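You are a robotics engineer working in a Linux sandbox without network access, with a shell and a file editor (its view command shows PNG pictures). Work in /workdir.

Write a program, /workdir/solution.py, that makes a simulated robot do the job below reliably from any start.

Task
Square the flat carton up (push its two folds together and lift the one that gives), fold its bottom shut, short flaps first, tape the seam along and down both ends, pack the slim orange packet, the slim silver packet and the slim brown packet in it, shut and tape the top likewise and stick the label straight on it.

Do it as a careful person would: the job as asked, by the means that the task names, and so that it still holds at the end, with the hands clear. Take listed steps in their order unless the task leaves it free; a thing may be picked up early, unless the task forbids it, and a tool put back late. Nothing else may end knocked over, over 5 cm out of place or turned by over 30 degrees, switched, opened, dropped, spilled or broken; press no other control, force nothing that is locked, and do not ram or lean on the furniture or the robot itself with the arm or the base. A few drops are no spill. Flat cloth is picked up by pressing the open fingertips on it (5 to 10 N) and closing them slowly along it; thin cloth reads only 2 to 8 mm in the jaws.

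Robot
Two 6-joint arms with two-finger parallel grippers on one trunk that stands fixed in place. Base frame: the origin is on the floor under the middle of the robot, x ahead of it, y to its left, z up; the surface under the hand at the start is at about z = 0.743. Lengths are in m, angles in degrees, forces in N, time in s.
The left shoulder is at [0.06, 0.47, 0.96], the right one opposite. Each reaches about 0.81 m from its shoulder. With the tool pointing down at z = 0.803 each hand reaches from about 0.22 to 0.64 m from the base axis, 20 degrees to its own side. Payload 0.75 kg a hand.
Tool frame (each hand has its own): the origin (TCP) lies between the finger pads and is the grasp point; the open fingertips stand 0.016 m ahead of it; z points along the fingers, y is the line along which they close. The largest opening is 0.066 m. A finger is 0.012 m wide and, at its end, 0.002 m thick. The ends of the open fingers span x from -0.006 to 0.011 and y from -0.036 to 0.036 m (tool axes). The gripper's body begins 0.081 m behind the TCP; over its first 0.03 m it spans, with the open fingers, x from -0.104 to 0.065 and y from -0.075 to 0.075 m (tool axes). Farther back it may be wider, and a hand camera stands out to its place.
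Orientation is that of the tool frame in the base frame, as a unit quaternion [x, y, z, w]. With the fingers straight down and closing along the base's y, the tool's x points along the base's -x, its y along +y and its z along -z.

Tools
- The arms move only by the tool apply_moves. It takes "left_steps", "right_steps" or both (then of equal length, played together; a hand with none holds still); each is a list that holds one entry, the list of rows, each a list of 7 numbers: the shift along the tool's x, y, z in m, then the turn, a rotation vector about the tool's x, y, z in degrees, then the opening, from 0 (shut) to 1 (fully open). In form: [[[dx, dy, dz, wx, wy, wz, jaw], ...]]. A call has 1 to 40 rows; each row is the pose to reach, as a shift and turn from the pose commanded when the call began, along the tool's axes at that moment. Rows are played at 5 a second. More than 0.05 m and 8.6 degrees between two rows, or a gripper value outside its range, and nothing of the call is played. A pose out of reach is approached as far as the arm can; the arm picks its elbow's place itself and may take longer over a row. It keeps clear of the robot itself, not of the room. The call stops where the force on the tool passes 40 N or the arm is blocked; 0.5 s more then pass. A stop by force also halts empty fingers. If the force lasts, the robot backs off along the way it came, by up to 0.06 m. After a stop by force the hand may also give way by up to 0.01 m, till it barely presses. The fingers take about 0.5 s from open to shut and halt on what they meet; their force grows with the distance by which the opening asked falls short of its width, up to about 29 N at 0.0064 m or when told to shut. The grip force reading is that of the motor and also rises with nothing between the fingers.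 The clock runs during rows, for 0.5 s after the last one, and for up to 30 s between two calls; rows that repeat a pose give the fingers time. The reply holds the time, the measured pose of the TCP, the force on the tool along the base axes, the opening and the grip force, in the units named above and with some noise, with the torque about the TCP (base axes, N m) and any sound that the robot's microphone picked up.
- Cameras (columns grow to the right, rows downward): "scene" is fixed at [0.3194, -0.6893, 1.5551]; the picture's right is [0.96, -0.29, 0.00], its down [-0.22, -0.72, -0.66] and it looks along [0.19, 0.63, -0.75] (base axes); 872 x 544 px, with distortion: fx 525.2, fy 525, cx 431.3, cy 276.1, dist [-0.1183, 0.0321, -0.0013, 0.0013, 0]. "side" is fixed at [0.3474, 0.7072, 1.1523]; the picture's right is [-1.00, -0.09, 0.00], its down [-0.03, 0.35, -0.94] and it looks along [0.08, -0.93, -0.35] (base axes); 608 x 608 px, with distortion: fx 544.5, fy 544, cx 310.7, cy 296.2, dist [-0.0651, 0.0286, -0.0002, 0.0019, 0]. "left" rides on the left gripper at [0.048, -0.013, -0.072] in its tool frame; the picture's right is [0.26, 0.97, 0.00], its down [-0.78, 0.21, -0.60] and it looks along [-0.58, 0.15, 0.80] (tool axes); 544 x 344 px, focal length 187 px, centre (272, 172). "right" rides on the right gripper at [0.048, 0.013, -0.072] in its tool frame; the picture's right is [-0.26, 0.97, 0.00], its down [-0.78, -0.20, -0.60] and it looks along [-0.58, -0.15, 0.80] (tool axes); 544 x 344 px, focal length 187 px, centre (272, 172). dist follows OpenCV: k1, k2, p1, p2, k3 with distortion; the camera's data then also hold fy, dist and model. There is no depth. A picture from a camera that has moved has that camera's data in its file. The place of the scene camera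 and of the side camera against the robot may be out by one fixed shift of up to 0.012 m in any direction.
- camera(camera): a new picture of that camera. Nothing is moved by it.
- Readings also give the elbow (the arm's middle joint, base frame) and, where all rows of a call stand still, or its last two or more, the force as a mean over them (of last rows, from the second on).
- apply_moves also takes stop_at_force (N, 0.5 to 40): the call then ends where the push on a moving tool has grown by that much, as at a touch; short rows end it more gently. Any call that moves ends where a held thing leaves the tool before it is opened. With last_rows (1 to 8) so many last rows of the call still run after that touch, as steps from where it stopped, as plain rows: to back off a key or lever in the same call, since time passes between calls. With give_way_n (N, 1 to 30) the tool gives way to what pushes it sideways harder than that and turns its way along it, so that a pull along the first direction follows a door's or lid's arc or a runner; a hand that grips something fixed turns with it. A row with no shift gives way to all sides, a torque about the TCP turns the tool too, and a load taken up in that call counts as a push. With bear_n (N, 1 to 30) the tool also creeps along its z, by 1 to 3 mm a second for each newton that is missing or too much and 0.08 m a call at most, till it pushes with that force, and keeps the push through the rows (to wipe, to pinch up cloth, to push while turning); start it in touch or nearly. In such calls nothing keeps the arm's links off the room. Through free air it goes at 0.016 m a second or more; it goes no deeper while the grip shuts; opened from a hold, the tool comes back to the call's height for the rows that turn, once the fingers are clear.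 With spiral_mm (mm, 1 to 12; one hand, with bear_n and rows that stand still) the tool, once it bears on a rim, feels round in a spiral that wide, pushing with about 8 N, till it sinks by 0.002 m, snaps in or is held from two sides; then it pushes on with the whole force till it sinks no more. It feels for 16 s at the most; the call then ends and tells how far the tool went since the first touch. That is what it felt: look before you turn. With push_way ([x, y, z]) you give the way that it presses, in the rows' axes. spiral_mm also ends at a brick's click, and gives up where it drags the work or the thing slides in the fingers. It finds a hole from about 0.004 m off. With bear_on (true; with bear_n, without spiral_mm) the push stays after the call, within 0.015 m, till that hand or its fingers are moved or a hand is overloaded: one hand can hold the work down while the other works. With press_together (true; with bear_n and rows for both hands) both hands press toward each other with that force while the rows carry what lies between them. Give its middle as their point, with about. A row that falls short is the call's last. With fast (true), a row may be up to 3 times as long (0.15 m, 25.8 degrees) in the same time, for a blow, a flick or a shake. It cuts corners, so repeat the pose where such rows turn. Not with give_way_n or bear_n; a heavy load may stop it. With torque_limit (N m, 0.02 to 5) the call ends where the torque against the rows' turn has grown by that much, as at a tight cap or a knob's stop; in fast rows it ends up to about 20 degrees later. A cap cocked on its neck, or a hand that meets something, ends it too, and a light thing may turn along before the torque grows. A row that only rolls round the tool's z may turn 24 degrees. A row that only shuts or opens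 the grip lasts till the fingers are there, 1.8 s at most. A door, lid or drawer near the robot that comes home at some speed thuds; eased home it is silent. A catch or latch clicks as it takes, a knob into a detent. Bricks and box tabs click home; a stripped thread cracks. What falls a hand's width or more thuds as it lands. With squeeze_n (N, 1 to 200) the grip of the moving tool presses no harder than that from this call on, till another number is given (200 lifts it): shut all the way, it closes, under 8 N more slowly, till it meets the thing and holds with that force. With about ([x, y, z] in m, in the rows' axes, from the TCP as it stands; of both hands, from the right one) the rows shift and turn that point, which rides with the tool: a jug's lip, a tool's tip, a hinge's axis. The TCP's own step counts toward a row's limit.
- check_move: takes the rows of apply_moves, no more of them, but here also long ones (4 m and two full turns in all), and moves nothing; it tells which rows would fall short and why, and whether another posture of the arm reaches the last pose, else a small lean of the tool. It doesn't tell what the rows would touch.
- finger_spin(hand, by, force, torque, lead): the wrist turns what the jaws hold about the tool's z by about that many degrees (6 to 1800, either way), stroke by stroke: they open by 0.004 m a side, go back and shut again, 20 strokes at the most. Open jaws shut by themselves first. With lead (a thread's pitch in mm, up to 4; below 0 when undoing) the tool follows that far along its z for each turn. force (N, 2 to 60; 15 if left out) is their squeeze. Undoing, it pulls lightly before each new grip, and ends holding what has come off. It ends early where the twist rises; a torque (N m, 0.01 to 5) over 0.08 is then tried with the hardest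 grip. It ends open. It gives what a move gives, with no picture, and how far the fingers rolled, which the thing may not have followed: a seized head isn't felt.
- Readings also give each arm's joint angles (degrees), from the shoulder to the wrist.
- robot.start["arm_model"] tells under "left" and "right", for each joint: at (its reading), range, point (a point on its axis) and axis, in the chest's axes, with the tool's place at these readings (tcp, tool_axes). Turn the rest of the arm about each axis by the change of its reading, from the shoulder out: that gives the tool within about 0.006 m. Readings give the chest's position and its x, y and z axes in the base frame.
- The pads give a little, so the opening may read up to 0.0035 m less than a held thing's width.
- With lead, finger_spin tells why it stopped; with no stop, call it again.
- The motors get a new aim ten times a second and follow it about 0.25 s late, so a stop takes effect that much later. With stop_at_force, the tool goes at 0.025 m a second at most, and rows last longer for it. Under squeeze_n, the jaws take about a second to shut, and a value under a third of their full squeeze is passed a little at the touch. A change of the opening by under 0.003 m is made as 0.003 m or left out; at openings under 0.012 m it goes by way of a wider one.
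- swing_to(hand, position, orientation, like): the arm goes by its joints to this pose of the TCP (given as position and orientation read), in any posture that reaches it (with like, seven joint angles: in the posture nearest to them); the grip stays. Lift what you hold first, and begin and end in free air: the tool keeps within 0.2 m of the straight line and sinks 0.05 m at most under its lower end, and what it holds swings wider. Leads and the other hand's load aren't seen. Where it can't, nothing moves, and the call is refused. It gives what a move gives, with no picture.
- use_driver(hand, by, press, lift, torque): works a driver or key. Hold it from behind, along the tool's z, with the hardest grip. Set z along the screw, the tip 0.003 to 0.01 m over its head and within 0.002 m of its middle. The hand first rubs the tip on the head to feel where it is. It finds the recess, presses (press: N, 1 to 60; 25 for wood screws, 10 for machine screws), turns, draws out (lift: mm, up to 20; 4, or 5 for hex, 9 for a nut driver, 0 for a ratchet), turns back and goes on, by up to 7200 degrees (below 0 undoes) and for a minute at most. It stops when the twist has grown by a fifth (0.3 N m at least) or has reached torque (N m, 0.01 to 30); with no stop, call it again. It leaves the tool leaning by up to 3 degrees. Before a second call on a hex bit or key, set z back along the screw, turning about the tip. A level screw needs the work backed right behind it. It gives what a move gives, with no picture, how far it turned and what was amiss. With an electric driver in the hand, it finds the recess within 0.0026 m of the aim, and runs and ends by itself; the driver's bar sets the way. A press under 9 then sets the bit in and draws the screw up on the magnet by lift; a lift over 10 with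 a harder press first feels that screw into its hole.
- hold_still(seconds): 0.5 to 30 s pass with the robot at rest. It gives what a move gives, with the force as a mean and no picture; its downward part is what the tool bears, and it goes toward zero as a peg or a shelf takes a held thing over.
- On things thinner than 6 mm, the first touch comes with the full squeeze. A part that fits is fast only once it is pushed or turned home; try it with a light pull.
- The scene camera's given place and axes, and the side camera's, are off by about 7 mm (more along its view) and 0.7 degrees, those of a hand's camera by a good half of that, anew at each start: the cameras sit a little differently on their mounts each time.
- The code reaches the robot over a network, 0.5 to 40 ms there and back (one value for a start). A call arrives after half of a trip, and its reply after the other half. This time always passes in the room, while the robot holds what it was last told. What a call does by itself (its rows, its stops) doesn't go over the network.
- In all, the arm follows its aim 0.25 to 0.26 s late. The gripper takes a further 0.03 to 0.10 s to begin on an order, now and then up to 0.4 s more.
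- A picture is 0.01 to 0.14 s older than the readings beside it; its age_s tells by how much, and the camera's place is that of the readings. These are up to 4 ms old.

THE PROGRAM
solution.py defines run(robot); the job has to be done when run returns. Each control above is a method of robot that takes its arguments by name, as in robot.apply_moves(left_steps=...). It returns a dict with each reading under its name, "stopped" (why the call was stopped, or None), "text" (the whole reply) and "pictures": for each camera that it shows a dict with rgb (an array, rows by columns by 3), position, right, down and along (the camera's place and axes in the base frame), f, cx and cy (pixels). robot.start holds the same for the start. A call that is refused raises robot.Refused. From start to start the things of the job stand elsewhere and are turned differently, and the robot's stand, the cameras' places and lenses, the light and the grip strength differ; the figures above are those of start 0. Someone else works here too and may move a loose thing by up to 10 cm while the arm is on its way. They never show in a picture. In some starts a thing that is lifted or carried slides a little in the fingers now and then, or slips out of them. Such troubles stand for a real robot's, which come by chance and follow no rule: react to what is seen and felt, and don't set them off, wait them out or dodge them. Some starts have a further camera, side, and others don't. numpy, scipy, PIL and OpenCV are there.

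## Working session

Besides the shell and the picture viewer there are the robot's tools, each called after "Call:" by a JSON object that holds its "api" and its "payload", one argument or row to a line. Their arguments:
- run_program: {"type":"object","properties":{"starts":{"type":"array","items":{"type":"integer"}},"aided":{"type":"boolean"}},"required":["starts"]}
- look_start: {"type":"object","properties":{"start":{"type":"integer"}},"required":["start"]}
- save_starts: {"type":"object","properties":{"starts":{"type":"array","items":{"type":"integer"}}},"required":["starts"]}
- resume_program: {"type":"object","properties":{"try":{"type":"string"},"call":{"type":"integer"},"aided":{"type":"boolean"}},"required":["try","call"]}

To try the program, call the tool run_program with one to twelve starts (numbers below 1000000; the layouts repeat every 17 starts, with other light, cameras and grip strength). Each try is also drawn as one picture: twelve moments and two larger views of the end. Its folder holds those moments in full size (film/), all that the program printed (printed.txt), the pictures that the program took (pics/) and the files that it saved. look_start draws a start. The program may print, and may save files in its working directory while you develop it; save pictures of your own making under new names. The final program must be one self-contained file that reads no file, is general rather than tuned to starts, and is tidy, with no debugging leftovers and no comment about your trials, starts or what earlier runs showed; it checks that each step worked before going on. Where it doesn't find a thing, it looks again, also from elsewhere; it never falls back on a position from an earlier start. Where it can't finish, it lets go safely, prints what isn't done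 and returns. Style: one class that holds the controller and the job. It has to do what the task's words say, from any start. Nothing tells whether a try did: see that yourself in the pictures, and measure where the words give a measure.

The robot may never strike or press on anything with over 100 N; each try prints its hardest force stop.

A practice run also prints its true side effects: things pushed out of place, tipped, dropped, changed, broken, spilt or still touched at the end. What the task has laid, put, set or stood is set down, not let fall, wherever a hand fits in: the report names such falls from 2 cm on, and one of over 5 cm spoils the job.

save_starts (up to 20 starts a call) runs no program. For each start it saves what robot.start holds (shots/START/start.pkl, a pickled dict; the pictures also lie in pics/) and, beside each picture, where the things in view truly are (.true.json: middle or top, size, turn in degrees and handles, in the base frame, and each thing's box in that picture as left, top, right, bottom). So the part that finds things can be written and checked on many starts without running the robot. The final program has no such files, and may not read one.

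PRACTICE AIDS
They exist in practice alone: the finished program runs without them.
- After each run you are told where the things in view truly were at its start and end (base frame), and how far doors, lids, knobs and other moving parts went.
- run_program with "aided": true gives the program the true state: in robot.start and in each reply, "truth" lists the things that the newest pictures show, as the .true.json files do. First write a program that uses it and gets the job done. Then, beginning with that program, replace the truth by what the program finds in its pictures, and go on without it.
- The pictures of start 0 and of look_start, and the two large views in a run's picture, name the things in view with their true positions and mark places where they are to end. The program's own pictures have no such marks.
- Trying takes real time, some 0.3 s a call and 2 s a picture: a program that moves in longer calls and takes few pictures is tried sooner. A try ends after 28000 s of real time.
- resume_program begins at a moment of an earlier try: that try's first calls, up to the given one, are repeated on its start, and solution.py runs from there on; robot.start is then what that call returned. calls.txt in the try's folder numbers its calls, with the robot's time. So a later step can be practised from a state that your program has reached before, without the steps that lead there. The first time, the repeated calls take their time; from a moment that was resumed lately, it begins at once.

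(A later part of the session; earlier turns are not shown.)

```bash
cd /workdir/dev; sed -n 620,1010p sol.py
```

```text
        return view

    def search(self, shape, frame, views, xs, ys, yaws, margin=0.012):
        """Try a shape at level shifts and turns from a frame; give the best place and its score, up to 1."""
        shifts = block(xs, ys, (0,))
        best = (-1.0, frame)
        for yaw in yaws:
            turned = pose(frame[:3, 3], turn(Z, yaw) @ frame)
            scores = np.mean([likeness(view, self.eye(view), shape, turned, shifts, margin) for view in views], axis=0)
            if scores.max() > best[0]:
                best = (scores.max(), pose(shifts[scores.argmax()]) @ turned)
        return best[1], best[0]

    def pinpoint(self, shape, frame, views, reach, yaws):
        """Search for a small thing within reach of a frame and fit it to its edges."""
        shifts = np.arange(-reach, reach, 0.006)
        frame, score = self.search(shape, frame, views, shifts, shifts, yaws, 0.006)
        return self.fit(shape, frame, views, ON_THE_LEVEL, (0.01, 0.005, 0.003))[0], score

    def fit(self, shape, frame, views, spread, reaches=(0.02, 0.01, 0.005)):
        """Refine a shape's pose on its edges; spread is its doubt in mm and degrees along its own axes.

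        Gives the pose and the number of edge points that agree with it.
        """
        eyes, change, spread = [self.eye(view) for view in views], np.zeros(6), np.array(spread, float)
        for reach in reaches:
            matches = [edge_matches(view, eye, shape, frame @ nudge(change * spread), reach)
                       for view, eye in zip(views, eyes)]

            def residuals(trial):
                moved = frame @ nudge(trial * spread)
                return np.hstack([misfit(view, eye, moved, match) for view, eye, match in zip(views, eyes, matches)]
                                 + [trial / 2] * 16)

            change = least_squares(residuals, change, loss="cauchy", f_scale=200 * reach, max_nfev=15).x
        return frame @ nudge(change * spread), int(np.sum(np.abs(residuals(change)[:-96]) < 2))

    def adjust(self, flat, views):
        """Fit the errors of the arms and cameras, and the flat carton's pose, to pictures of that carton."""
        moved = np.zeros(6)
        unknowns = [(moved, (30, 30, 30, 0, 0, 10))]
        unknowns += [(self.zero_error[hand], (1.5, 1, 1, 4, 3, 4)) for hand in HANDS]
        unknowns += [(error, (4, 4, 6, 0.4, 0.4, 0.4) if name in HANDS else (9, 9, 12, 0.7, 0.7, 0.7))
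                     for name, error in self.mount_error.items()]
        ends = np.cumsum([len(spread) for _, spread in unknowns])

        def residuals(trial):
            for (values, spread), part in zip(unknowns, np.split(trial, ends[:-1])):
                values[:] = part * spread
            return np.hstack([misfit(view, self.eye(view), flat @ nudge(moved), match)
                              for view, match in zip(views, matches)] + [trial / 4] * 36)

        solution = np.zeros(ends[-1])
        for reach in (0.06, 0.04, 0.02, 0.01, 0.004):
            matches = [edge_matches(view, self.eye(view), FLAT_FLAPS, flat @ nudge(moved), reach) for view in views]
            solution = least_squares(residuals, solution, loss="cauchy", f_scale=150 * reach, max_nfev=12).x
            left_over = np.abs(residuals(solution)[:-36 * ends[-1]])
        return flat @ nudge(moved), np.mean(left_over < 1)

    # ------------------------------------------------------------ the flat carton

    def survey_poses(self, hand, middle):
        """Ten unlike postures from which a hand's camera sees a point of the table."""
        options = []
        for *offset, roll in itertools.product((-0.17, -0.07, 0.03), (-0.1, 0.04, 0.18, 0.3), (0.17, 0.29),
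                                               range(0, 360, 30)):
            offset = np.multiply(offset, (1, SIDE[hand], 1))
            tool = pose(middle + offset, aim(-offset, X) @ turn(Z, roll) @ turn(Y, 10))
            joints = arm_joints(hand, tool)
            if joints is not None and tool[0, 3] > 0.26 and tool[1, 3] * SIDE[hand] > -0.15 \
                    and np.all(np.abs(joints - (30, 10, 100, 0, 65, 0)) < (60, 55, 55, 125, 45, 140)):
                options.append(joints)
        chosen, weights = [self.target[hand]], (2, 2, 2, 1, 2, 0.7)
        for _ in range(10):
            chosen.append(max(options, key=lambda q: np.linalg.norm((q - chosen) * weights, axis=1).min()))
        route = [chosen.pop(0)]
        while chosen:
            route.append(chosen.pop(np.abs(route[-1] - chosen).max(axis=1).argmin()))
        return [tool_pose(hand, joints) for joints in route[1:]]

    def sight_flat(self):
        """The flat carton's rough frame, from the cameras that are fixed."""
        views = self.look(*self.fixed_cameras)
        flat, score = self.search(FLAT_SHEET, pose((0.43, 0, 0.74), turn(Z, -85)), views[:1],
                                  np.arange(-0.2, 0.2, 0.012), np.arange(-0.35, 0.35, 0.012), range(-50, 51, 5))
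        self.require(score > 0.3, "the flat carton isn't in sight")
        return self.fit(FLAT_FLAPS, flat, views[:1], ON_THE_LEVEL)[0], views

    def survey(self):
        """Look at the flat carton from many postures, to learn its place and the robot's own errors."""
        parked = {hand: pose((0.33, 0.38 * SIDE[hand], 1.03), aim(-Z, -X)) for hand in HANDS}
        self.jaw = {hand: 1.0 for hand in HANDS}
        self.travel(**parked)
        self.anchor()
        before, views = self.sight_flat()
        self.table = before[2, 3]
        for hand in HANDS:
            for tool in self.survey_poses(hand, at(before, 0.085 * X)):
                self.travel(**{hand: tool})
                self.wait(0.5)
                views += self.look(hand)
            self.travel(**{hand: parked[hand]})
        after, more = self.sight_flat()
        self.flat, agreement = self.adjust(before, views + more)
        self.table = self.flat[2, 3]
        x, y = np.clip(at(self.flat, 0.085 * X)[:2], (0.41, -0.17), (0.425, -0.08))
        self.spot = pose((x, -0.08, self.table), turn(Z, -25))
        self.clearing = pose((x, y, self.table), turn(Z, -10))
        middle = at(self.flat, block(np.linspace(-0.1, 0.27, 12), np.linspace(-0.11, 0.11, 8), (0.01,)))
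        for name in self.cast:
            tints = np.vstack([sample(view["tint"], project(view, self.eye(view), middle[None]))[0]
                               for view in views + more if view["name"] == name])
            self.cast[name] += np.median([BOARD_TINT, *tints[tints.sum(axis=1) > 0.35]], axis=0) - BOARD_TINT
        self.require(gap(before, after)[0] < 0.008 and agreement > 0.7, "the pictures of the carton disagree")

    def find_lying(self, skews):
        """Find the lying carton again, and which of these angles its walls have; gives how far it moved."""
        if self.room:
            return 0.0
        views, known = self.look(*HANDS, "scene"), self.flat
        tries = [(*self.search(lying_tube(skew), known, views, NEARBY, NEARBY, range(-24, 25, 6)), skew)
                 for skew in skews]
        frame, score, skew = max(tries, key=lambda found: found[1])
        self.require(score > 0.15, "the carton isn't in sight")
        if skew < 10:
            self.flat, self.skew = self.fit(FLAT_FLAPS, frame, views, ON_THE_LEVEL)[0], skew
        else:
            tries = [(*self.fit(lying_tube(near), frame, views, ON_THE_LEVEL), near)
                     for near in range(skew - 9, skew + 10, 3)]
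            self.flat, _, self.skew = max(tries, key=lambda found: found[1])
        return gap(known, self.flat)[0]

    def check_lying(self):
        self.rise(0.2)
        self.stand_by(at(self.flat, (0.06, 0, 0.03)), 0.25)
        self.find_lying([2, 20, 35, 50, 65, 80, 95])
        return self.skew

    def fold_tip(self, x, z, lean, back, finger=0):
        """A fingertip in the lying carton's cross-section; the hand leans along x, and back to the robot."""
        return tip_at(self.flat, (x, -0.025, z), turn(X, back) @ aim((-sin(lean), 0, -cos(lean)), -Y), finger)

    def draw_near(self, leans):
        """Press both hands' fingertips on the flat carton and slide it to the middle of the table."""
        middle = pose((0.42, 0, self.table), turn(Z, -75))

        def hands(shares, z):
            tools = {hand: [] for hand in HANDS}
            for share, (hand, x) in itertools.product(shares, (("left", -0.03), ("right", 0.18))):
                point = at(blend(self.flat, middle, share), (x, -0.08, z))
                ahead, lean = unit((point - SHOULDER[hand]) * (1, 1, 0)), np.interp(share, (0, 1), (leans[hand], 10))
                tools[hand].append(tip_at(np.eye(4), point, aim(sin(lean) * ahead - cos(lean) * Z, -ahead)))
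            return tools

        self.jaw = {hand: 0.0 for hand in HANDS}
        self.travel(**{hand: tools[0] for hand, tools in hands([0], 0.09).items()})
        self.require(self.find_lying([2]) < 0.03, "the carton was moved")
        self.move(**hands([0], 0.008))
        self.press(left=-6 * Z, right=-6 * Z)
        self.move(speed=0.06, **hands(np.linspace(0, 1, 12), 0.008))
        self.press(left=0 * Z, right=0 * Z)
        self.flat = middle

    def open_up(self, back):
        """Push the two folds together and lift the one that gives."""
        height, force = ((0.0095, 20), (0.0085, 23), (0.011, 25), (0.0095, 27))[self.tries % 4]

        def hands(out, *angles, up=0.0):
            return {"left": [self.fold_tip(-0.121 - out, 0.0015 + up, -30, back["left"])] * len(angles),
                    "right": [self.fold_tip(0.121 + out + 0.17 * cos(angle),
                                            height + up - angle / 10000 + 0.17 * sin(angle),
                                            18 + angle / 5, back["right"], -1) for angle in angles]}

        def squeeze(newtons):
            return {"left": newtons * (self.flat[:3, 0] - 0.15 * Z), "right": -newtons * self.flat[:3, 0]}

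        self.jaw = {"left": 0.0, "right": 1.0}
        self.travel(**{hand: tools[0] for hand, tools in hands(0.01, 0, up=0.085).items()})
        self.require(self.find_lying([2]) < 0.012, "the carton was moved")
        self.move(**hands(0.01, 0))
        self.move(**hands(0.001, 0))
        self.settle(*HANDS)
        self.press(**squeeze(force - 5))
        self.push = squeeze(force)
        self.move(speed=0.02, **hands(0, 3, 6, 9))
        self.push = squeeze(8)
        self.move(speed=0.04, **hands(0, 15, 20, 25, 30))
        wall = self.tip("right", -1) - self.tip("left") - 0.242 * self.flat[:3, 0]
        self.push = squeeze(4)
        if abs(np.linalg.norm(wall) - 0.173) < 0.009 and wall[2] > 0.04:
            self.move(speed=0.06, **hands(0, *range(35, 81, 5)))
            self.wait(3)
            self.push = squeeze(1)
            self.move(speed=0.06, **hands(0, 70, 60, 50, 40, 30))
        self.push = squeeze(0)
        self.move(**{hand: pose(0.03 * Z - 0.015 * SIDE[hand] * self.flat[:3, 0]) @ self.goal(hand) for hand in HANDS})

    def square_up(self, back):
        """Bend the walls well past square and hold them there, so that they spring back to square."""
        slide, along = 0.05, self.flat[:3, 0]

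        def left(x, z, lean=30):
            return self.fold_tip(x - 0.122, z, -lean, back["left"])

        def hook(x, angle):
            return self.fold_tip(x + 0.123 + 0.156 * cos(angle), 0.003 + 0.156 * sin(angle), 22, back["right"], -1)

        def top(angle):
            return self.fold_tip(slide + 0.06 + 0.173 * cos(angle), 0.003 + 0.173 * sin(angle), 13, back["right"], 1)

        start = min(self.skew - 8, 75)
        self.jaw = {"left": 0.0, "right": 1.0}
        self.travel(left=left(-0.02, 0.1), right=shift(z=0.06) @ hook(0.03, start))
        self.require(self.find_lying([self.skew]) < 0.015, "the carton was moved")
        self.move(left=left(-0.008, 0.002), right=hook(0.018, start))
        self.push = {"left": 3 * along, "right": -3 * along}
        shares = np.linspace(0, 1, 8)
        self.move(speed=0.06, left=[left(slide * share, 0.002, 30 + 5 * share) for share in shares],
                  right=[hook(slide * share, start + (84 - start) * share) for share in shares])
        self.move(right=top(84))
        self.press(left=0 * Z, right=-4 * along - 12 * Z)
        self.travel(left=left(slide - 0.03, 0.08, 35))
        self.stand_by(self.flat[:3, 3] + 0.08 * Y, 0.22, ["left"])
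        self.move(speed=0.06, right=[top(angle) for angle in range(90, 136, 5)])
        self.wait(9)
        self.push["right"] = -4 * Z
        self.move(speed=0.06, right=[top(angle) for angle in range(130, 84, -5)])
        self.push["right"] = 0 * Z
        self.move(speed=0.06, right=pose(0.05 * along + 0.04 * Z) @ self.goal("right"))

    # ------------------------------------------------------------ moving the box

    def search_box(self, frame, flaps_up, views, reach, yaw):
        shape, shifts = standing_box(frame[2, 3] - self.table, flaps_up), np.arange(-reach, reach, 0.01)
        frame, score = self.search(shape, frame, views, shifts, shifts, range(-yaw, yaw + 1, 6))
        return self.fit(shape, frame, views, ON_THE_LEVEL)[0], score

    def find_box(self):
        """Find the standing carton again; gives how far it moved."""
        if self.room:
            return 0.0
        known, doubt = self.box, (0.25, 78) if self.tries else (0.13, 30)
        frame, score = self.search_box(known, self.flaps_up, self.look(*HANDS, "scene"), *doubt)
        self.require(score > 0.1, "the box isn't in sight")
        self.box = frame
        return gap(known, frame)[0]

    def stands(self):
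        """Step back and see whether the carton stands on end or lies."""
        self.rise(0.33)
        self.stand_by(self.spot[:3, 3] + 0.1 * Z, 0.33)
        views = self.look(*HANDS, "scene")
        self.box, standing = self.search_box(self.spot @ shift(z=RIM), 4, views, 0.2, 84)
        self.flat, lying = self.search(lying_tube(self.skew), self.flat, views, NEARBY, NEARBY, range(-60, 61, 6))
        return standing > lying

    def bottom_up(self):
        """Step back and see whether the box shows its taped bottom or its open top."""
        self.view_box()
        top = pose((*self.box[:2, 3], self.table + RIM + HINGE), self.box)
        taped = self.tape_marks(top, self.look(*HANDS, "scene")).mean() > 0.5
        self.box[2, 3], self.flaps_up = (self.table + RIM, 0) if taped else (self.table + TAPED, 4)
        return taped

    def view_box(self, hands=HANDS):
        """Step back and find the box."""
        height = self.box[2, 3] - self.table + RIM + 0.05
        self.rise(height, hands)
        self.stand_by(self.box[:3, 3], height, hands)
        self.find_box()

    def ready_box(self):
        """Have the box where both hands can work on it."""
        self.view_box()
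        if self.flaps_up and (np.linalg.norm((self.box - self.spot)[:2, 3]) > 0.018 or gap(self.box, self.spot)[1] > 5):
            self.perform(self.place_box, FLAP_GRIPS)
            self.view_box()

    def turn_over(self, grips):
        """Press the box between the open hands, carry it to the clearing and set it down on its taped bottom.

        A grip is a hand's tilt at first, and its spin on the long wall.
        """
        frames = [self.box, self.box @ shift(z=0.014)]
        frames += [self.clearing @ shift(z=height) @ turn(Y, -angle) for height, angle in
                   ((RIM + 0.02, 0), (RIM + 0.065, 0), (RIM + 0.065, 90), (0.15, 180), (TAPED - 0.003, 180))]

        def clamp(stages, out, up=0.0):
            tools = {hand: [] for hand in HANDS}
            for stage, (hand, (first, spin)) in itertools.product(stages, grips.items()):
                leg = min(int(stage), len(frames) - 2)
                frame = shift(z=up) @ blend(frames[leg], frames[leg + 1], stage - leg)
                tilt = np.interp(stage, range(len(frames)), (first, first, 15, 0, 0, 0, -32))
                axes = turn(Y, spin) @ aim((0, -SIDE[hand] * cos(tilt), -sin(tilt)), Z)
                tools[hand].append(tip_at(frame, (0, SIDE[hand] * (HALF_WIDTH + out), -0.013), axes))
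            return tools

        self.jaw = {hand: 1.0 for hand in HANDS}
        self.travel(**{hand: tools[0] for hand, tools in clamp([0], 0.05, 0.07).items()})
        self.require(self.find_box() < 0.018, "the box was moved")
        self.move(**clamp([0], 0.02))
        self.move(speed=0.05, **clamp([0], 0))
        for stage, frame in enumerate(frames):
            self.push = {hand: -SIDE[hand] * 15 * frame[:3, 1] + Z for hand in HANDS}
            self.move(**clamp(np.linspace(stage - 1, stage, 9) if stage else [0] * 7, 0))
            span = np.linalg.norm(self.tip("left") - self.tip("right"))
            self.require(span > 2 * HALF_WIDTH - 0.015, "the box slipped from the hands")
        self.press(left=0 * Z, right=0 * Z)
        self.box, self.flaps_up = self.clearing @ shift(z=TAPED), 4
        self.move(**clamp([len(frames) - 1], 0.03, 0.01))

    def lead_by_flap(self, frames, find, grip):
        """Pinch a long flap with the right hand, lead the carton through some frames and let it go."""
        lean, spin, along = grip["right"]

        def pinch(frame, out):
            return frame @ pose((along, 0.0015 - HALF_WIDTH, RIM - 0.012 + out),
                                aim((sin(lean), 0, -cos(lean)), X) @ turn(Z, spin))

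        self.jaw["right"] = 0.7
        self.travel(right=shift(z=0.04) @ pinch(frames[0], 0.04))
        self.require(find() < 0.015, "the carton was moved")
        self.move(right=[pinch(frames[0], 0.04), pinch(frames[0], 0)])
        self.grip("right", 0, 20)
        self.move(right=[pinch(frame, 0) for frame in frames])
        self.box = frames[-1]
        self.grip("right", 0.045)
        self.move(right=pinch(self.box, 0.06))

    def to_spot(self, frame):
        there = pose((*self.spot[:2, 3], frame[2, 3]), self.spot)
        return [frame, *(shift(z=0.002) @ blend(frame, there, share) for share in np.linspace(0, 1, 16)), there]

    def stand_up(self, grip):
        """Tip the lying carton onto its far end and slide it round to the work spot, bottom up."""
        lying = self.flat @ pose((HALF_WIDTH * cos(self.skew), 0, HALF_WIDTH), aim(-Y, -X))
        standing = pose((self.spot[0, 3], min(lying[1, 3], -0.12), self.table + RIM), turn(Z, 40))
        frames = [blend(lying, standing, share) for share in np.linspace(0, 1, 15)]
        for frame in frames:
            frame[2, 3] = self.table + np.abs(frame[2, :3]) @ (HALF_LENGTH, HALF_WIDTH, RIM) + 0.008
        frames[:2] = [lying @ shift(0, -HALF_WIDTH, RIM) @ turn(X, 10) @ shift(0, HALF_WIDTH, -RIM)]
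        self.lead_by_flap(frames + self.to_spot(standing), lambda: self.find_lying([self.skew]), grip)

    def place_box(self, grip):
        self.lead_by_flap(self.to_spot(self.box), self.find_box, grip)

    # ------------------------------------------------------------ the flaps

    def top(self):
        """The frame of the seam's middle."""
        return self.box @ shift(z=HINGE)

    def short_tip(self, hand, angle, extra, up=0.0, off=0.002):
        """Shut fingertips on a short flap: the left hand has the near one, the right hand the far one.

        They push off centre, the way that squares the carton up.
        """
        end, stages = -SIDE[hand], (0, 45, 90, 120, 150)
        radii, leans, rolls = {"left": ((0.072, 0.063, 0.052, 0.045, 0.045), (30, 26, 18, 12, 5), (-15,) * 5),
                               "right": ((0.066, 0.059, 0.051, 0.045, 0.045), (-5, -5, 15, 18, 18),
                                         (30, 22, 19, 19, 19))}[hand]
        radius, lean, roll = (np.interp(angle, stages, values) for values in (radii, leans, rolls))
        if hand == "right":
            off += np.interp(angle, (0, 30 + extra), (0.011 + extra / 2000, 0.001))
            lean += 300 * up
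        point = (end * (0.122 - radius * sin(angle) + off * cos(angle)),
                 end * np.interp(angle, (10, 70), (0.02, 0.013)), radius * cos(angle) + off * sin(angle) - 0.004 + up)
        return tip_at(self.top(), point, turn(X, roll) @ turn(Y, -lean - extra) @ aim(-Z, -end * Y))

    def fold_short_flaps(self, leans):
        """Bend both short flaps deep into the box and hold them, so that they spring back to level."""
        def bend(start, end, newtons):
            self.push = {hand: newtons * self.box[:3, :3] @ (SIDE[hand] * cos(end), 0, -sin(end)) for hand in HANDS}
            self.move(speed=0.08, **{hand: [self.short_tip(hand, angle, extra) for angle in np.linspace(start, end, 5)]
                                     for hand in HANDS})

        extra = leans["right"]
        self.jaw = {hand: 0.0 for hand in HANDS}
        self.travel(**{hand: self.short_tip(hand, 0, extra, 0.05, 0.018) for hand in HANDS})
        self.require(self.find_box() < 0.015, "the box was moved")
        self.move(**{hand: self.short_tip(hand, 0, extra, off=0.016) for hand in HANDS})
        for angle in range(0, 150, 30):
            bend(angle, angle + 30, 4)
            self.require(self.lag() < 0.06, "the short flaps catch on the long ones")
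        self.wait(10)
        bend(150, 110, 1)
        bend(110, 70, 0)
        self.move(**{hand: self.short_tip(hand, 45, extra, 0.075) for hand in HANDS})
        self.flaps_up = 2

    def seam_tip(self, hand, y, z, roll, lean, finger=0):
```

```bash
cd /workdir/dev; sed -n 1010,1410p sol.py
```

```text
    def seam_tip(self, hand, y, z, roll, lean, finger=0):
        axes = turn(X, -SIDE[hand] * roll) @ aim((sin(lean), 0, -cos(lean)), -X)
        return tip_at(self.top(), (-0.04, SIDE[hand] * y, z), axes, finger)

    def fold_long_flaps(self, extra):
        """Fold both long flaps down; the left hand then opens over the seam and holds the two."""
        rolls, leans = {"left": (40, 15), "right": (50, 45)}, {"left": 35, "right": extra["right"]}

        def tool(hand, angle, radius=None, off=0.003):
            radius = radius or np.interp(angle, (45, 90), (0.068, 0.055))
            return self.seam_tip(hand, 0.087 - radius * sin(angle) + off * cos(angle),
                                 radius * cos(angle) + off * sin(angle), np.interp(angle, (0, 90), rolls[hand]),
                                 leans[hand])

        self.jaw = {hand: 0.0 for hand in HANDS}
        self.travel(**{hand: tool(hand, 0, 0.12, 0.05) for hand in HANDS})
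        self.require(self.find_box() < 0.025, "the box was moved")
        self.move(**{hand: tool(hand, 0, off=0.02) for hand in HANDS})
        for end in range(15, 91, 15):
            self.push = {hand: -4 * self.box[:3, :3] @ (0, SIDE[hand] * cos(end), sin(end)) for hand in HANDS}
            self.move(speed=0.08, **{hand: [tool(hand, angle) for angle in range(end - 15, end + 1, 5)]
                                     for hand in HANDS})
            self.require(self.lag() < 0.05, "the long flaps catch on the short ones")
        self.move(speed=0.04, left=self.seam_tip("left", 0.04, 0.003, 12, 35))
        self.jaw["left"] = 1.0
        self.move(speed=0.06, left=self.seam_tip("left", 0.035, 0.003, 12, 35, 1))
        self.push["left"] = -10 * Z
        self.move(left=[self.seam_tip("left", 0.035, 0.003, roll, 35, 1) for roll in (9, 6, 3, 0, 0)])
        self.push["right"] = 0 * Z
        self.move(right=self.seam_tip("right", 0.15, 0.06, 45, leans["right"]))
        self.flaps_up = 0

    # ------------------------------------------------------------ the tape

    def find_gun(self, reach):
        """Find the tape gun on the table, within reach of where it was; gives how far it moved."""
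        if self.room:
            return 0.0
        views, known, shifts = self.look("right", "scene"), self.gun, np.arange(-reach, reach, 0.008)
        yaw = 180 if self.tries else 48
        frame = self.search(GUN, known, views, shifts, shifts, range(-yaw, yaw + 1, 6), 0.007)[0]
        frame, support = self.fit(GUN, frame, views, ON_THE_LEVEL, (0.01, 0.005, 0.003))
        self.require(support > 30, "the tape gun isn't in sight")
        self.gun = frame
        self.obstacles["tape roll"] = (frame @ shift(0.094, 0.027), np.array([0.05, 0.05, 0.035]))
        return gap(known, self.gun)[0]

    def measure_hold(self):
        """See how the gun hangs in the fingers."""
        if self.room:
            return
        self.require(self.width("right") > 0.012, "the tape gun slipped from the fingers")
        views, gun = self.look(*HANDS, "scene"), self.tool("right") @ inverse(self.hold)
        gun, support = max((self.fit(GUN, gun @ turn(Y, sag), views, (10, 1, 6, 2, 12, 3), (0.012, 0.006, 0.003))
                            for sag in (0, -8, 8, -18)), key=lambda found: found[1])
        self.require(support > 20, "the tape gun hangs amiss")
        self.hold = inverse(gun) @ self.tool("right")

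    def take_gun(self, twist):
        """Take the gun by its handle; as it is lifted it sinks nose down till its handle lies against the hand."""
        def grasp():
            return self.gun @ turn(Z, twist["right"]) @ aim((sin(10), 0, -cos(10)), X)

        self.jaw["right"] = 0.8
        self.travel(right=shift(z=0.15) @ grasp())
        self.require(self.find_gun(0.13) < 0.015, "the tape gun was moved")
        self.move(right=grasp())
        self.settle("right")
        self.grip("right", 0)
        self.require(0.015 < self.width("right") < 0.028, "the fingers missed the gun's handle")
        upright = self.solve("right", pose((0.44, -0.39, self.table + 0.33), aim(-Z, -X)))
        aloft = tool_pose("right", np.r_[upright[:5], np.clip(self.target["right"][5], -160, 160)])
        self.way_back.setdefault("right", (aloft, grasp()))
        self.hold = aim((sin(GUN_SAG), 0, -cos(GUN_SAG)), X)
        self.push["right"] = 3 * Z
        self.travel(speed=0.1, right=aloft)
        self.measure_hold()

    def gun_at(self, x, z, pitch):
        """The tool pose that has the gun's roller at a point in the seam's plane."""
        return self.top() @ pose((x, 0, z), aim(-Y, (cos(pitch), 0, -sin(pitch)))) @ pose(-ROLLER) @ self.hold

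    def roll(self, *stations):
        """Lead the roller through stations: x, z, the gun's pitch, and the push along x and z."""
        for x, z, pitch, ahead, up in stations:
            self.push["right"] = (3 + up) * Z + ahead * self.box[:3, 0]
            self.move(speed=0.08, about=at(inverse(self.hold), ROLLER), right=[self.gun_at(x, z, pitch)] * 3)

    def tape_seam(self, pitch):
        """Run one strip up the far wall, along the seam and down the near wall, and cut it."""
        low = pitch["right"]
        self.travel(right=shift(y=-0.1) @ self.gun_at(0.17, 0, 80))
        self.roll((0.16, -0.045, 80, 0, 0))
        self.measure_hold()
        self.roll((0.135, -0.045, 80, 0, 0), (0.113, -0.045, 80, -6, 0), (0.115, -0.008, 80, -6, 0),
                  (0.128, -0.002, 80, 0, 0), (0.13, 0.018, 80, 0, 1), (0.112, 0.02, 80, 0, 0))
        self.measure_hold()
        self.roll((0.115, 0.014, 80, 0, -6), (0.06, 0.014, 80, 0, -6))
        self.push["left"] = 0 * Z
        self.move(left=[self.seam_tip("left", 0.035, 0.02, 0, 35, 1)] * 4)
        self.jaw["left"] = 0.0
        self.move(left=self.seam_tip("left", 0.065, 0.02, 32, 22))
        self.push["left"] = -10 * Z
        self.move(left=[self.seam_tip("left", 0.065, 0.002, 32, 22)] * 4)
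        self.roll((-0.1, 0.014, 50, 0, -7), (-0.12, 0.014, 45, 0, -7), (-0.13, 0.016, 30, 0, 0),
                  (-0.143, 0.01, low + 3, 0, 0))
        self.measure_hold()
        self.roll((-0.142, -0.006, low, 0, 0), (-0.133, -0.006, low, 4, 0),
                  *((-0.127, z, low, 7, 0) for z in (-0.006, -0.02, -0.04)))
        self.roll(*((-0.118, -0.025, tilt, 7, 0) for tilt in (32, 42, 52)), (-0.23, -0.02, 50, 0, 0))
        self.travel(right=shift(0, -0.16, 0.08) @ self.goal("right"))

    def tape_marks(self, top, views):
        """For points up the near wall, along the seam and down the far wall: whether a view shows tape there."""
        depths = np.arange(-0.03, -0.002, 0.006)
        marks = []
        for points, normal in ((block((-HALF_LENGTH,), (0,), depths), -X),
                               (block(np.linspace(-0.114, 0.114, 39), (0,), (0.002,)), Z),
                               (block((HALF_LENGTH,), (0,), depths[::-1]), X)):
            marks.append(np.zeros(len(points), bool))
            for view, side in itertools.product(views, (-Y, Y)):
                eye, rows = self.eye(view), at(top, [points + 0.01 * side, points + 0.042 * side])
                on, beside = sample(view["tint"], project(view, eye, rows)).sum(axis=2)
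                facing = unit(at(inverse(top), eye[:3, 3]) - points) @ normal > 0.2
                marks[-1] |= facing & (beside > 0.4) & (on > beside + 0.08)
        return np.hstack(marks)

    def check_tape(self):
        """Look at the seam from its sides and from beyond both its ends."""
        views, top = self.look(*HANDS, "scene"), self.top()
        for hand, side in SIDE.items():
            views += self.look_from(hand, at(top, (-side * 0.195, side * 0.11, 0.08)), at(top, (-side * 0.1, 0, -0.02)))
        marks = self.tape_marks(top, views + self.look("scene"))
        self.require(np.all(marks[:-1] | marks[1:]), "the tape has a gap")

    # ------------------------------------------------------------ the packets

    def view_goods(self):
        """Pictures of the left part of the table, where the packets and the label feeder are."""
        aside, views = (0, 0.07, -0.05)[self.tries % 3], []
        for x, y, ahead in ((0.3, 0.22, 0), (0.37, 0.3, 0.04), (0.44, 0.24, 0.08)):
            views += self.look_from("left", np.array([x, y + aside, self.table + 0.3]), (x + ahead, y - 0.03, self.table))
        return views + self.look("scene")

    def find_packet(self, colour, views, reach, yaws):
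        """Find a packet on the table, within reach of where it is thought to be; gives how far off that was."""
        feeder, half = self.obstacles["feeder"]
        for view in views:
            corners = project(view, self.eye(view), at(feeder, block(*zip(-half, half))))
            if np.abs(corners).max() < 5000:
                cv2.fillConvexPoly(colour_map(view, colour), cv2.convexHull(corners.astype(np.int32)), 0)
        known = self.packet
        self.packet, score = self.pinpoint([(PACKET, colour)], known, views, reach, yaws)
        self.require(score * len(views) > 0.35, f"the {colour} packet isn't in sight")
        return gap(known, self.packet)[0]

    def pack(self, colour, side, option):
        """Take a packet by its sides and lay it lengthwise in the box, a little to one side of the middle."""
        off_centre, spin, lean = option["left"]
        held = turn(Z, spin) @ shift(-off_centre)

        def grasp(frame, up, lean=lean):
            return tip_at(frame, (0, 0, 0.008 + up), aim((sin(lean), 0, -cos(lean)), -X))

        self.jaw["left"] = 1.0
        self.obstacles["box"] = (self.box, np.array([HALF_LENGTH, HALF_WIDTH, RIM]) + 0.015)
        self.travel(left=grasp(self.packet @ held, 0.2))
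        self.move(left=grasp(self.packet @ held @ shift(-0.04), 0.1, 8))
        self.require(self.room or self.find_packet(colour, self.look("left"), 0.1, range(-16, 17, 8)) < 0.025,
                     f"the {colour} packet was moved")
        packet = self.packet @ held
        self.move(left=grasp(packet, 0.025))
        self.settle("left")
        self.move(speed=0.05, left=grasp(packet, 0))
        self.grip("left", 0, 9)
        self.require(0.04 < self.width("left") < 0.06, f"the fingers missed the {colour} packet")
        self.way_back["left"] = (grasp(packet, 0.2), grasp(packet, 0.003))
        self.move(left=grasp(packet, 0.21))
        del self.obstacles["box"]
        self.travel(speed=0.12, left=grasp(self.floor() @ shift(-0.06), 0.2))
        self.find_box()
        bed = self.floor() @ shift(y=0.005 * side)
        self.move(left=[grasp(bed @ shift(-0.03), 0.18), grasp(bed, 0.09), grasp(bed, 0.035)])
        self.settle("left")
        self.move(speed=0.05, left=grasp(bed, 0.009))
        self.require(self.width("left") > 0.04, f"the {colour} packet slipped from the fingers")
        self.grip("left", 0.058)
        self.move(left=[grasp(self.floor(), 0.09), grasp(self.floor() @ shift(-0.05), 0.2)])

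    def rake(self, lean):
        """Draw a packet toward the robot with the open fingers, clear of the label feeder."""
        packet = self.packet @ turn(Z, 90)
        packet = packet @ turn(Z, 180 * (packet[0, 0] < 0))

        def tool(x, z):
            return tip_at(packet, (x, 0, z), aim((sin(lean["left"]), 0, -cos(lean["left"])), X))

        self.jaw["left"] = 1.0
        self.travel(left=tool(-0.02, 0.13))
        self.move(speed=0.06, left=[tool(0.03, 0.04), tool(0.042, 0.025), tool(0.042, 0.006), tool(-0.035, 0.006)])
        self.move(left=[tool(-0.025, 0.03), tool(-0.04, 0.13)])

    def floor(self):
        return self.box @ shift(z=0.0075 - TAPED)

    def find_packed(self, colour):
        """Look into the box; gives whether the packet is in it."""
        self.view_box()
        views = self.look_from("right", at(self.box, (-0.01, -0.02, 0.17)), self.floor()[:3, 3])
        shape = [(PACKET, "pale" if colour == "silver" else colour)]
        self.packet, score = self.pinpoint(shape, self.floor(), views, 0.066, range(-90, 90, 9))
        return score > 0.4

    def shove(self, side, spin):
        """Push the packet in the middle of the box squarely against a long wall, to make room for the next."""
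        along, across, _ = at(inverse(self.box), self.packet[:3, 3])
        behind = np.clip(side * across - 0.032, -0.07, 0)

        def tool(x, y, z=0.012):
            tip, body = (along + x, side * y, z), np.array([0.022 * cos(spin["right"]), 0, z + 0.115])
            return tip_at(self.floor(), tip, aim(tip - body, cos(spin["right"]) * X))

        self.jaw["right"] = 0.0
        self.travel(right=tool(0, behind, 0.22))
        self.move(right=tool(0, behind, 0.04))
        self.settle("right")
        self.move(speed=0.05, right=[tool(0, behind), tool(0, 0.018), tool(0, -0.005)])
        for x, depth in ((0.04, 0.024), (-0.04, 0.03), (0.04, 0.03)):
            self.move(speed=0.06, right=[tool(x, y) for y in (-0.005, depth, depth, -0.005)])
        self.move(right=[tool(0, 0, 0.04), tool(0, 0, 0.22)])

    # ------------------------------------------------------------ the label

    def find_label(self, views, reach):
        """Find the label on its feeder, within reach of where it is thought to be; gives how far off that was."""
        known = self.label
        frame, score = self.pinpoint([(LABEL, "white")], pose(known[:3, 3]), views, reach, range(-60, 61, 8))
        self.require(score > 0.3, "the label isn't in sight")
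        self.label = frame
        self.obstacles["feeder"] = (frame @ shift(0.015, 0, -LABEL_HEIGHT / 2), np.array([0.072, 0.06, 0.04]))
        return gap(known, frame)[0]

    def is_labelled(self):
        """Step back and see whether the label lies straight on the box."""
        self.view_box()
        label, score = self.pinpoint([(LABEL, "pale")], self.box @ LABEL_PLACE, self.look(*HANDS, "scene"), 0.04,
                                     range(-30, 31, 6))
        return score > 0.4 and gap(label, self.box)[1] < 8

    def label_tip(self, frame, x, z, tilt):
        return tip_at(frame, (x, 0, z), aim((cos(tilt), 0, -sin(tilt)), -Y))

    def dab(self, frame, x, y):
        """Press the shut right fingertips on a point."""
        def tool(z):
            return tip_at(frame, (x, y, z), turn(X, 25) @ aim(-Z, -Y))

        self.push["right"] = 0 * Z
        self.move(right=[shift(z=0.02) @ self.goal("right")] * 2)
        self.travel(right=tool(0.03))
        self.move(speed=0.06, right=tool(0))
        self.press(right=-5 * Z)

    def stick_label(self, tilt):
        """Peel the label off the feeder by its free end, lay it lengthwise on a top flap and press it down."""
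        tilt, place = tilt["left"], self.box @ LABEL_PLACE
        self.jaw = {"left": 0.45, "right": 0.0}
        self.travel(left=self.label_tip(self.label, -0.09, 0.07, tilt + 15))
        self.require(self.room or self.find_label(self.look("left", "scene"), 0.1) < 0.015, "the label was moved")
        self.move(left=self.label_tip(self.label, -0.075, 0, tilt))
        self.move(speed=0.05, left=self.label_tip(self.label, -0.04, 0, tilt))
        self.grip("left", 0)
        self.move(speed=0.05, left=[self.label_tip(self.label, -0.04, z, tilt - 5) for z in (0.015, 0.14)])
        self.travel(left=self.label_tip(place, -0.027, 0.1, tilt - 5))
        self.move(speed=0.05, left=[self.label_tip(place, x, z, tilt + more) for x, z, more in
                                    ((-0.027, 0.048, -5), (-0.032, 0.035, -4), (-0.037, 0.02, -2), (-0.04, 0.006, 2))])
        self.dab(place, 0.03, 0)
        self.jaw["left"] = 0.2
        self.move(left=[self.label_tip(place, -0.04, 0.012, tilt + 2)] * 2)
        self.move(speed=0.05, left=self.label_tip(place, -0.09, 0.015, tilt + 2))
        self.move(left=self.label_tip(place, -0.17, 0.07, tilt + 10))
        for x, y in ((0, 0), (-0.025, 0), (-0.047, 0.024), (-0.047, -0.024), (0.047, -0.024), (0.047, 0.024)):
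            self.dab(place, x, y)

    # ------------------------------------------------------------ the job

    def get_bearings(self):
        self.survey()
        self.gun = pose((0.45, -0.45, self.table + GUN_HEIGHT), turn(Z, 10))
        self.label = shift(0.55, 0.25, self.table + LABEL_HEIGHT)

    def find_feeder(self):
        self.find_label(self.view_goods(), 0.26)

    def open_carton(self):
        if self.tries and self.check_lying() > 15:
            return
        if min(self.rehearse(step, LEANS)[1] for step in (self.open_up, self.square_up)) < 0.3:
            self.perform(self.draw_near, (10, 20, 30, 40))
            self.check_lying()
        self.perform(self.open_up, LEANS)
        self.require(self.check_lying() > 15, "the carton stays flat")

    def square_carton(self):
        if self.tries:
            self.open_carton()
        self.perform(self.square_up, LEANS)
        self.require(self.check_lying() > 78, "the carton isn't square")

    def stand_carton(self):
        if not (self.tries and self.stands()):
            self.perform(self.stand_up, FLAP_GRIPS)
            self.require(self.stands(), "the carton doesn't stand")

    def seal(self):
        """Shut the upper flaps, short ones first, and tape the seam."""
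        self.ready_box()
        if self.flaps_up:
            self.perform(self.fold_short_flaps, (0, 5, 10, -5, 15))
            self.ready_box()
        self.perform(self.fold_long_flaps, (0, 10, -10, 20))
        self.view_box(["right"])
        self.look_from("right", np.array([0.4, -0.42 + 0.06 * (self.tries % 3), self.table + 0.28]), self.gun[:3, 3])
        self.find_gun(0.25)
        self.perform(self.take_gun, TWISTS)
        self.perform(self.tape_seam, (12, 16, 20, 24))
        self.set_down("right")
        self.press(left=0 * Z)
        self.view_box()
        self.check_tape()

    def right_box(self):
        if self.bottom_up():
            self.perform(self.turn_over, SIDE_GRIPS)
            self.require(not self.bottom_up(), "the box is still upside down")

    def pack_packet(self, colour, side):
        if self.tries and self.find_packed(colour):
            return
        self.ready_box()
        for _ in range(3):
            self.packet = shift(0.42, 0.24, self.table)
            self.find_packet(colour, self.view_goods(), 0.24, range(-90, 90, 9))
            if gap(self.packet, self.label)[0] > 0.18 or self.rehearse(self.pack, PACKET_GRIPS, colour, side)[1] > 0.5:
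                break
            self.perform(self.rake, (25, 35, 15))
        self.perform(self.pack, PACKET_GRIPS, colour, side)
        self.require(self.find_packed(colour), f"the {colour} packet isn't in the box")

    def make_room(self, colour, side):
        self.require(not self.tries or self.find_packed(colour), f"the {colour} packet isn't in sight")
        self.perform(self.shove, (0, 180), side)
        self.require(self.find_packed(colour) and side * at(inverse(self.box), self.packet[:3, 3])[1] > 0.048,
                     f"the {colour} packet doesn't lie along the wall")

    def label_box(self):
        if not self.is_labelled():
            self.find_feeder()
            self.perform(self.stick_label, (20, 25, 30))
            self.require(self.is_labelled(), "the label isn't straight on the box")

    def steps(self):
        return [("find the carton", self.get_bearings), ("find the label", self.find_feeder),
                ("open the carton", self.open_carton), ("square it up", self.square_carton),
                ("stand it up", self.stand_carton), ("shut and tape the bottom", self.seal),
                ("turn the box over", self.right_box),
                ("pack the orange packet", self.pack_packet, "orange", 1),
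                ("push it aside", self.make_room, "orange", 1),
                ("pack the silver packet", self.pack_packet, "silver", -1),
                ("push it aside", self.make_room, "silver", -1),
                ("pack the brown packet", self.pack_packet, "brown", 0),
                ("shut and tape the top", self.seal), ("stick the label on", self.label_box)]

    def succeeds(self, name, step, *arguments):
        try:
            step(*arguments)
        except (RuntimeError, self.robot.Refused) as trouble:
            print(f"Couldn't {name}: {trouble}")
            return False
        return True

    def achieve(self, *step):
        """Try a step, and again after each mishap; gives whether it was done in the end."""
        for self.tries in range(5):
            if self.succeeds(*step):
                return True
            any(self.succeeds("draw back", self.recover) for _ in range(3))
        return False

    def work(self):
        steps = self.steps()
        while steps and self.achieve(*steps[0]):
            steps.pop(0)
        print("Not done: " + "; ".join(step[0] for step in steps) if steps else "The parcel is finished.")


def run(robot):
    CartonPacker(robot).work()
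```

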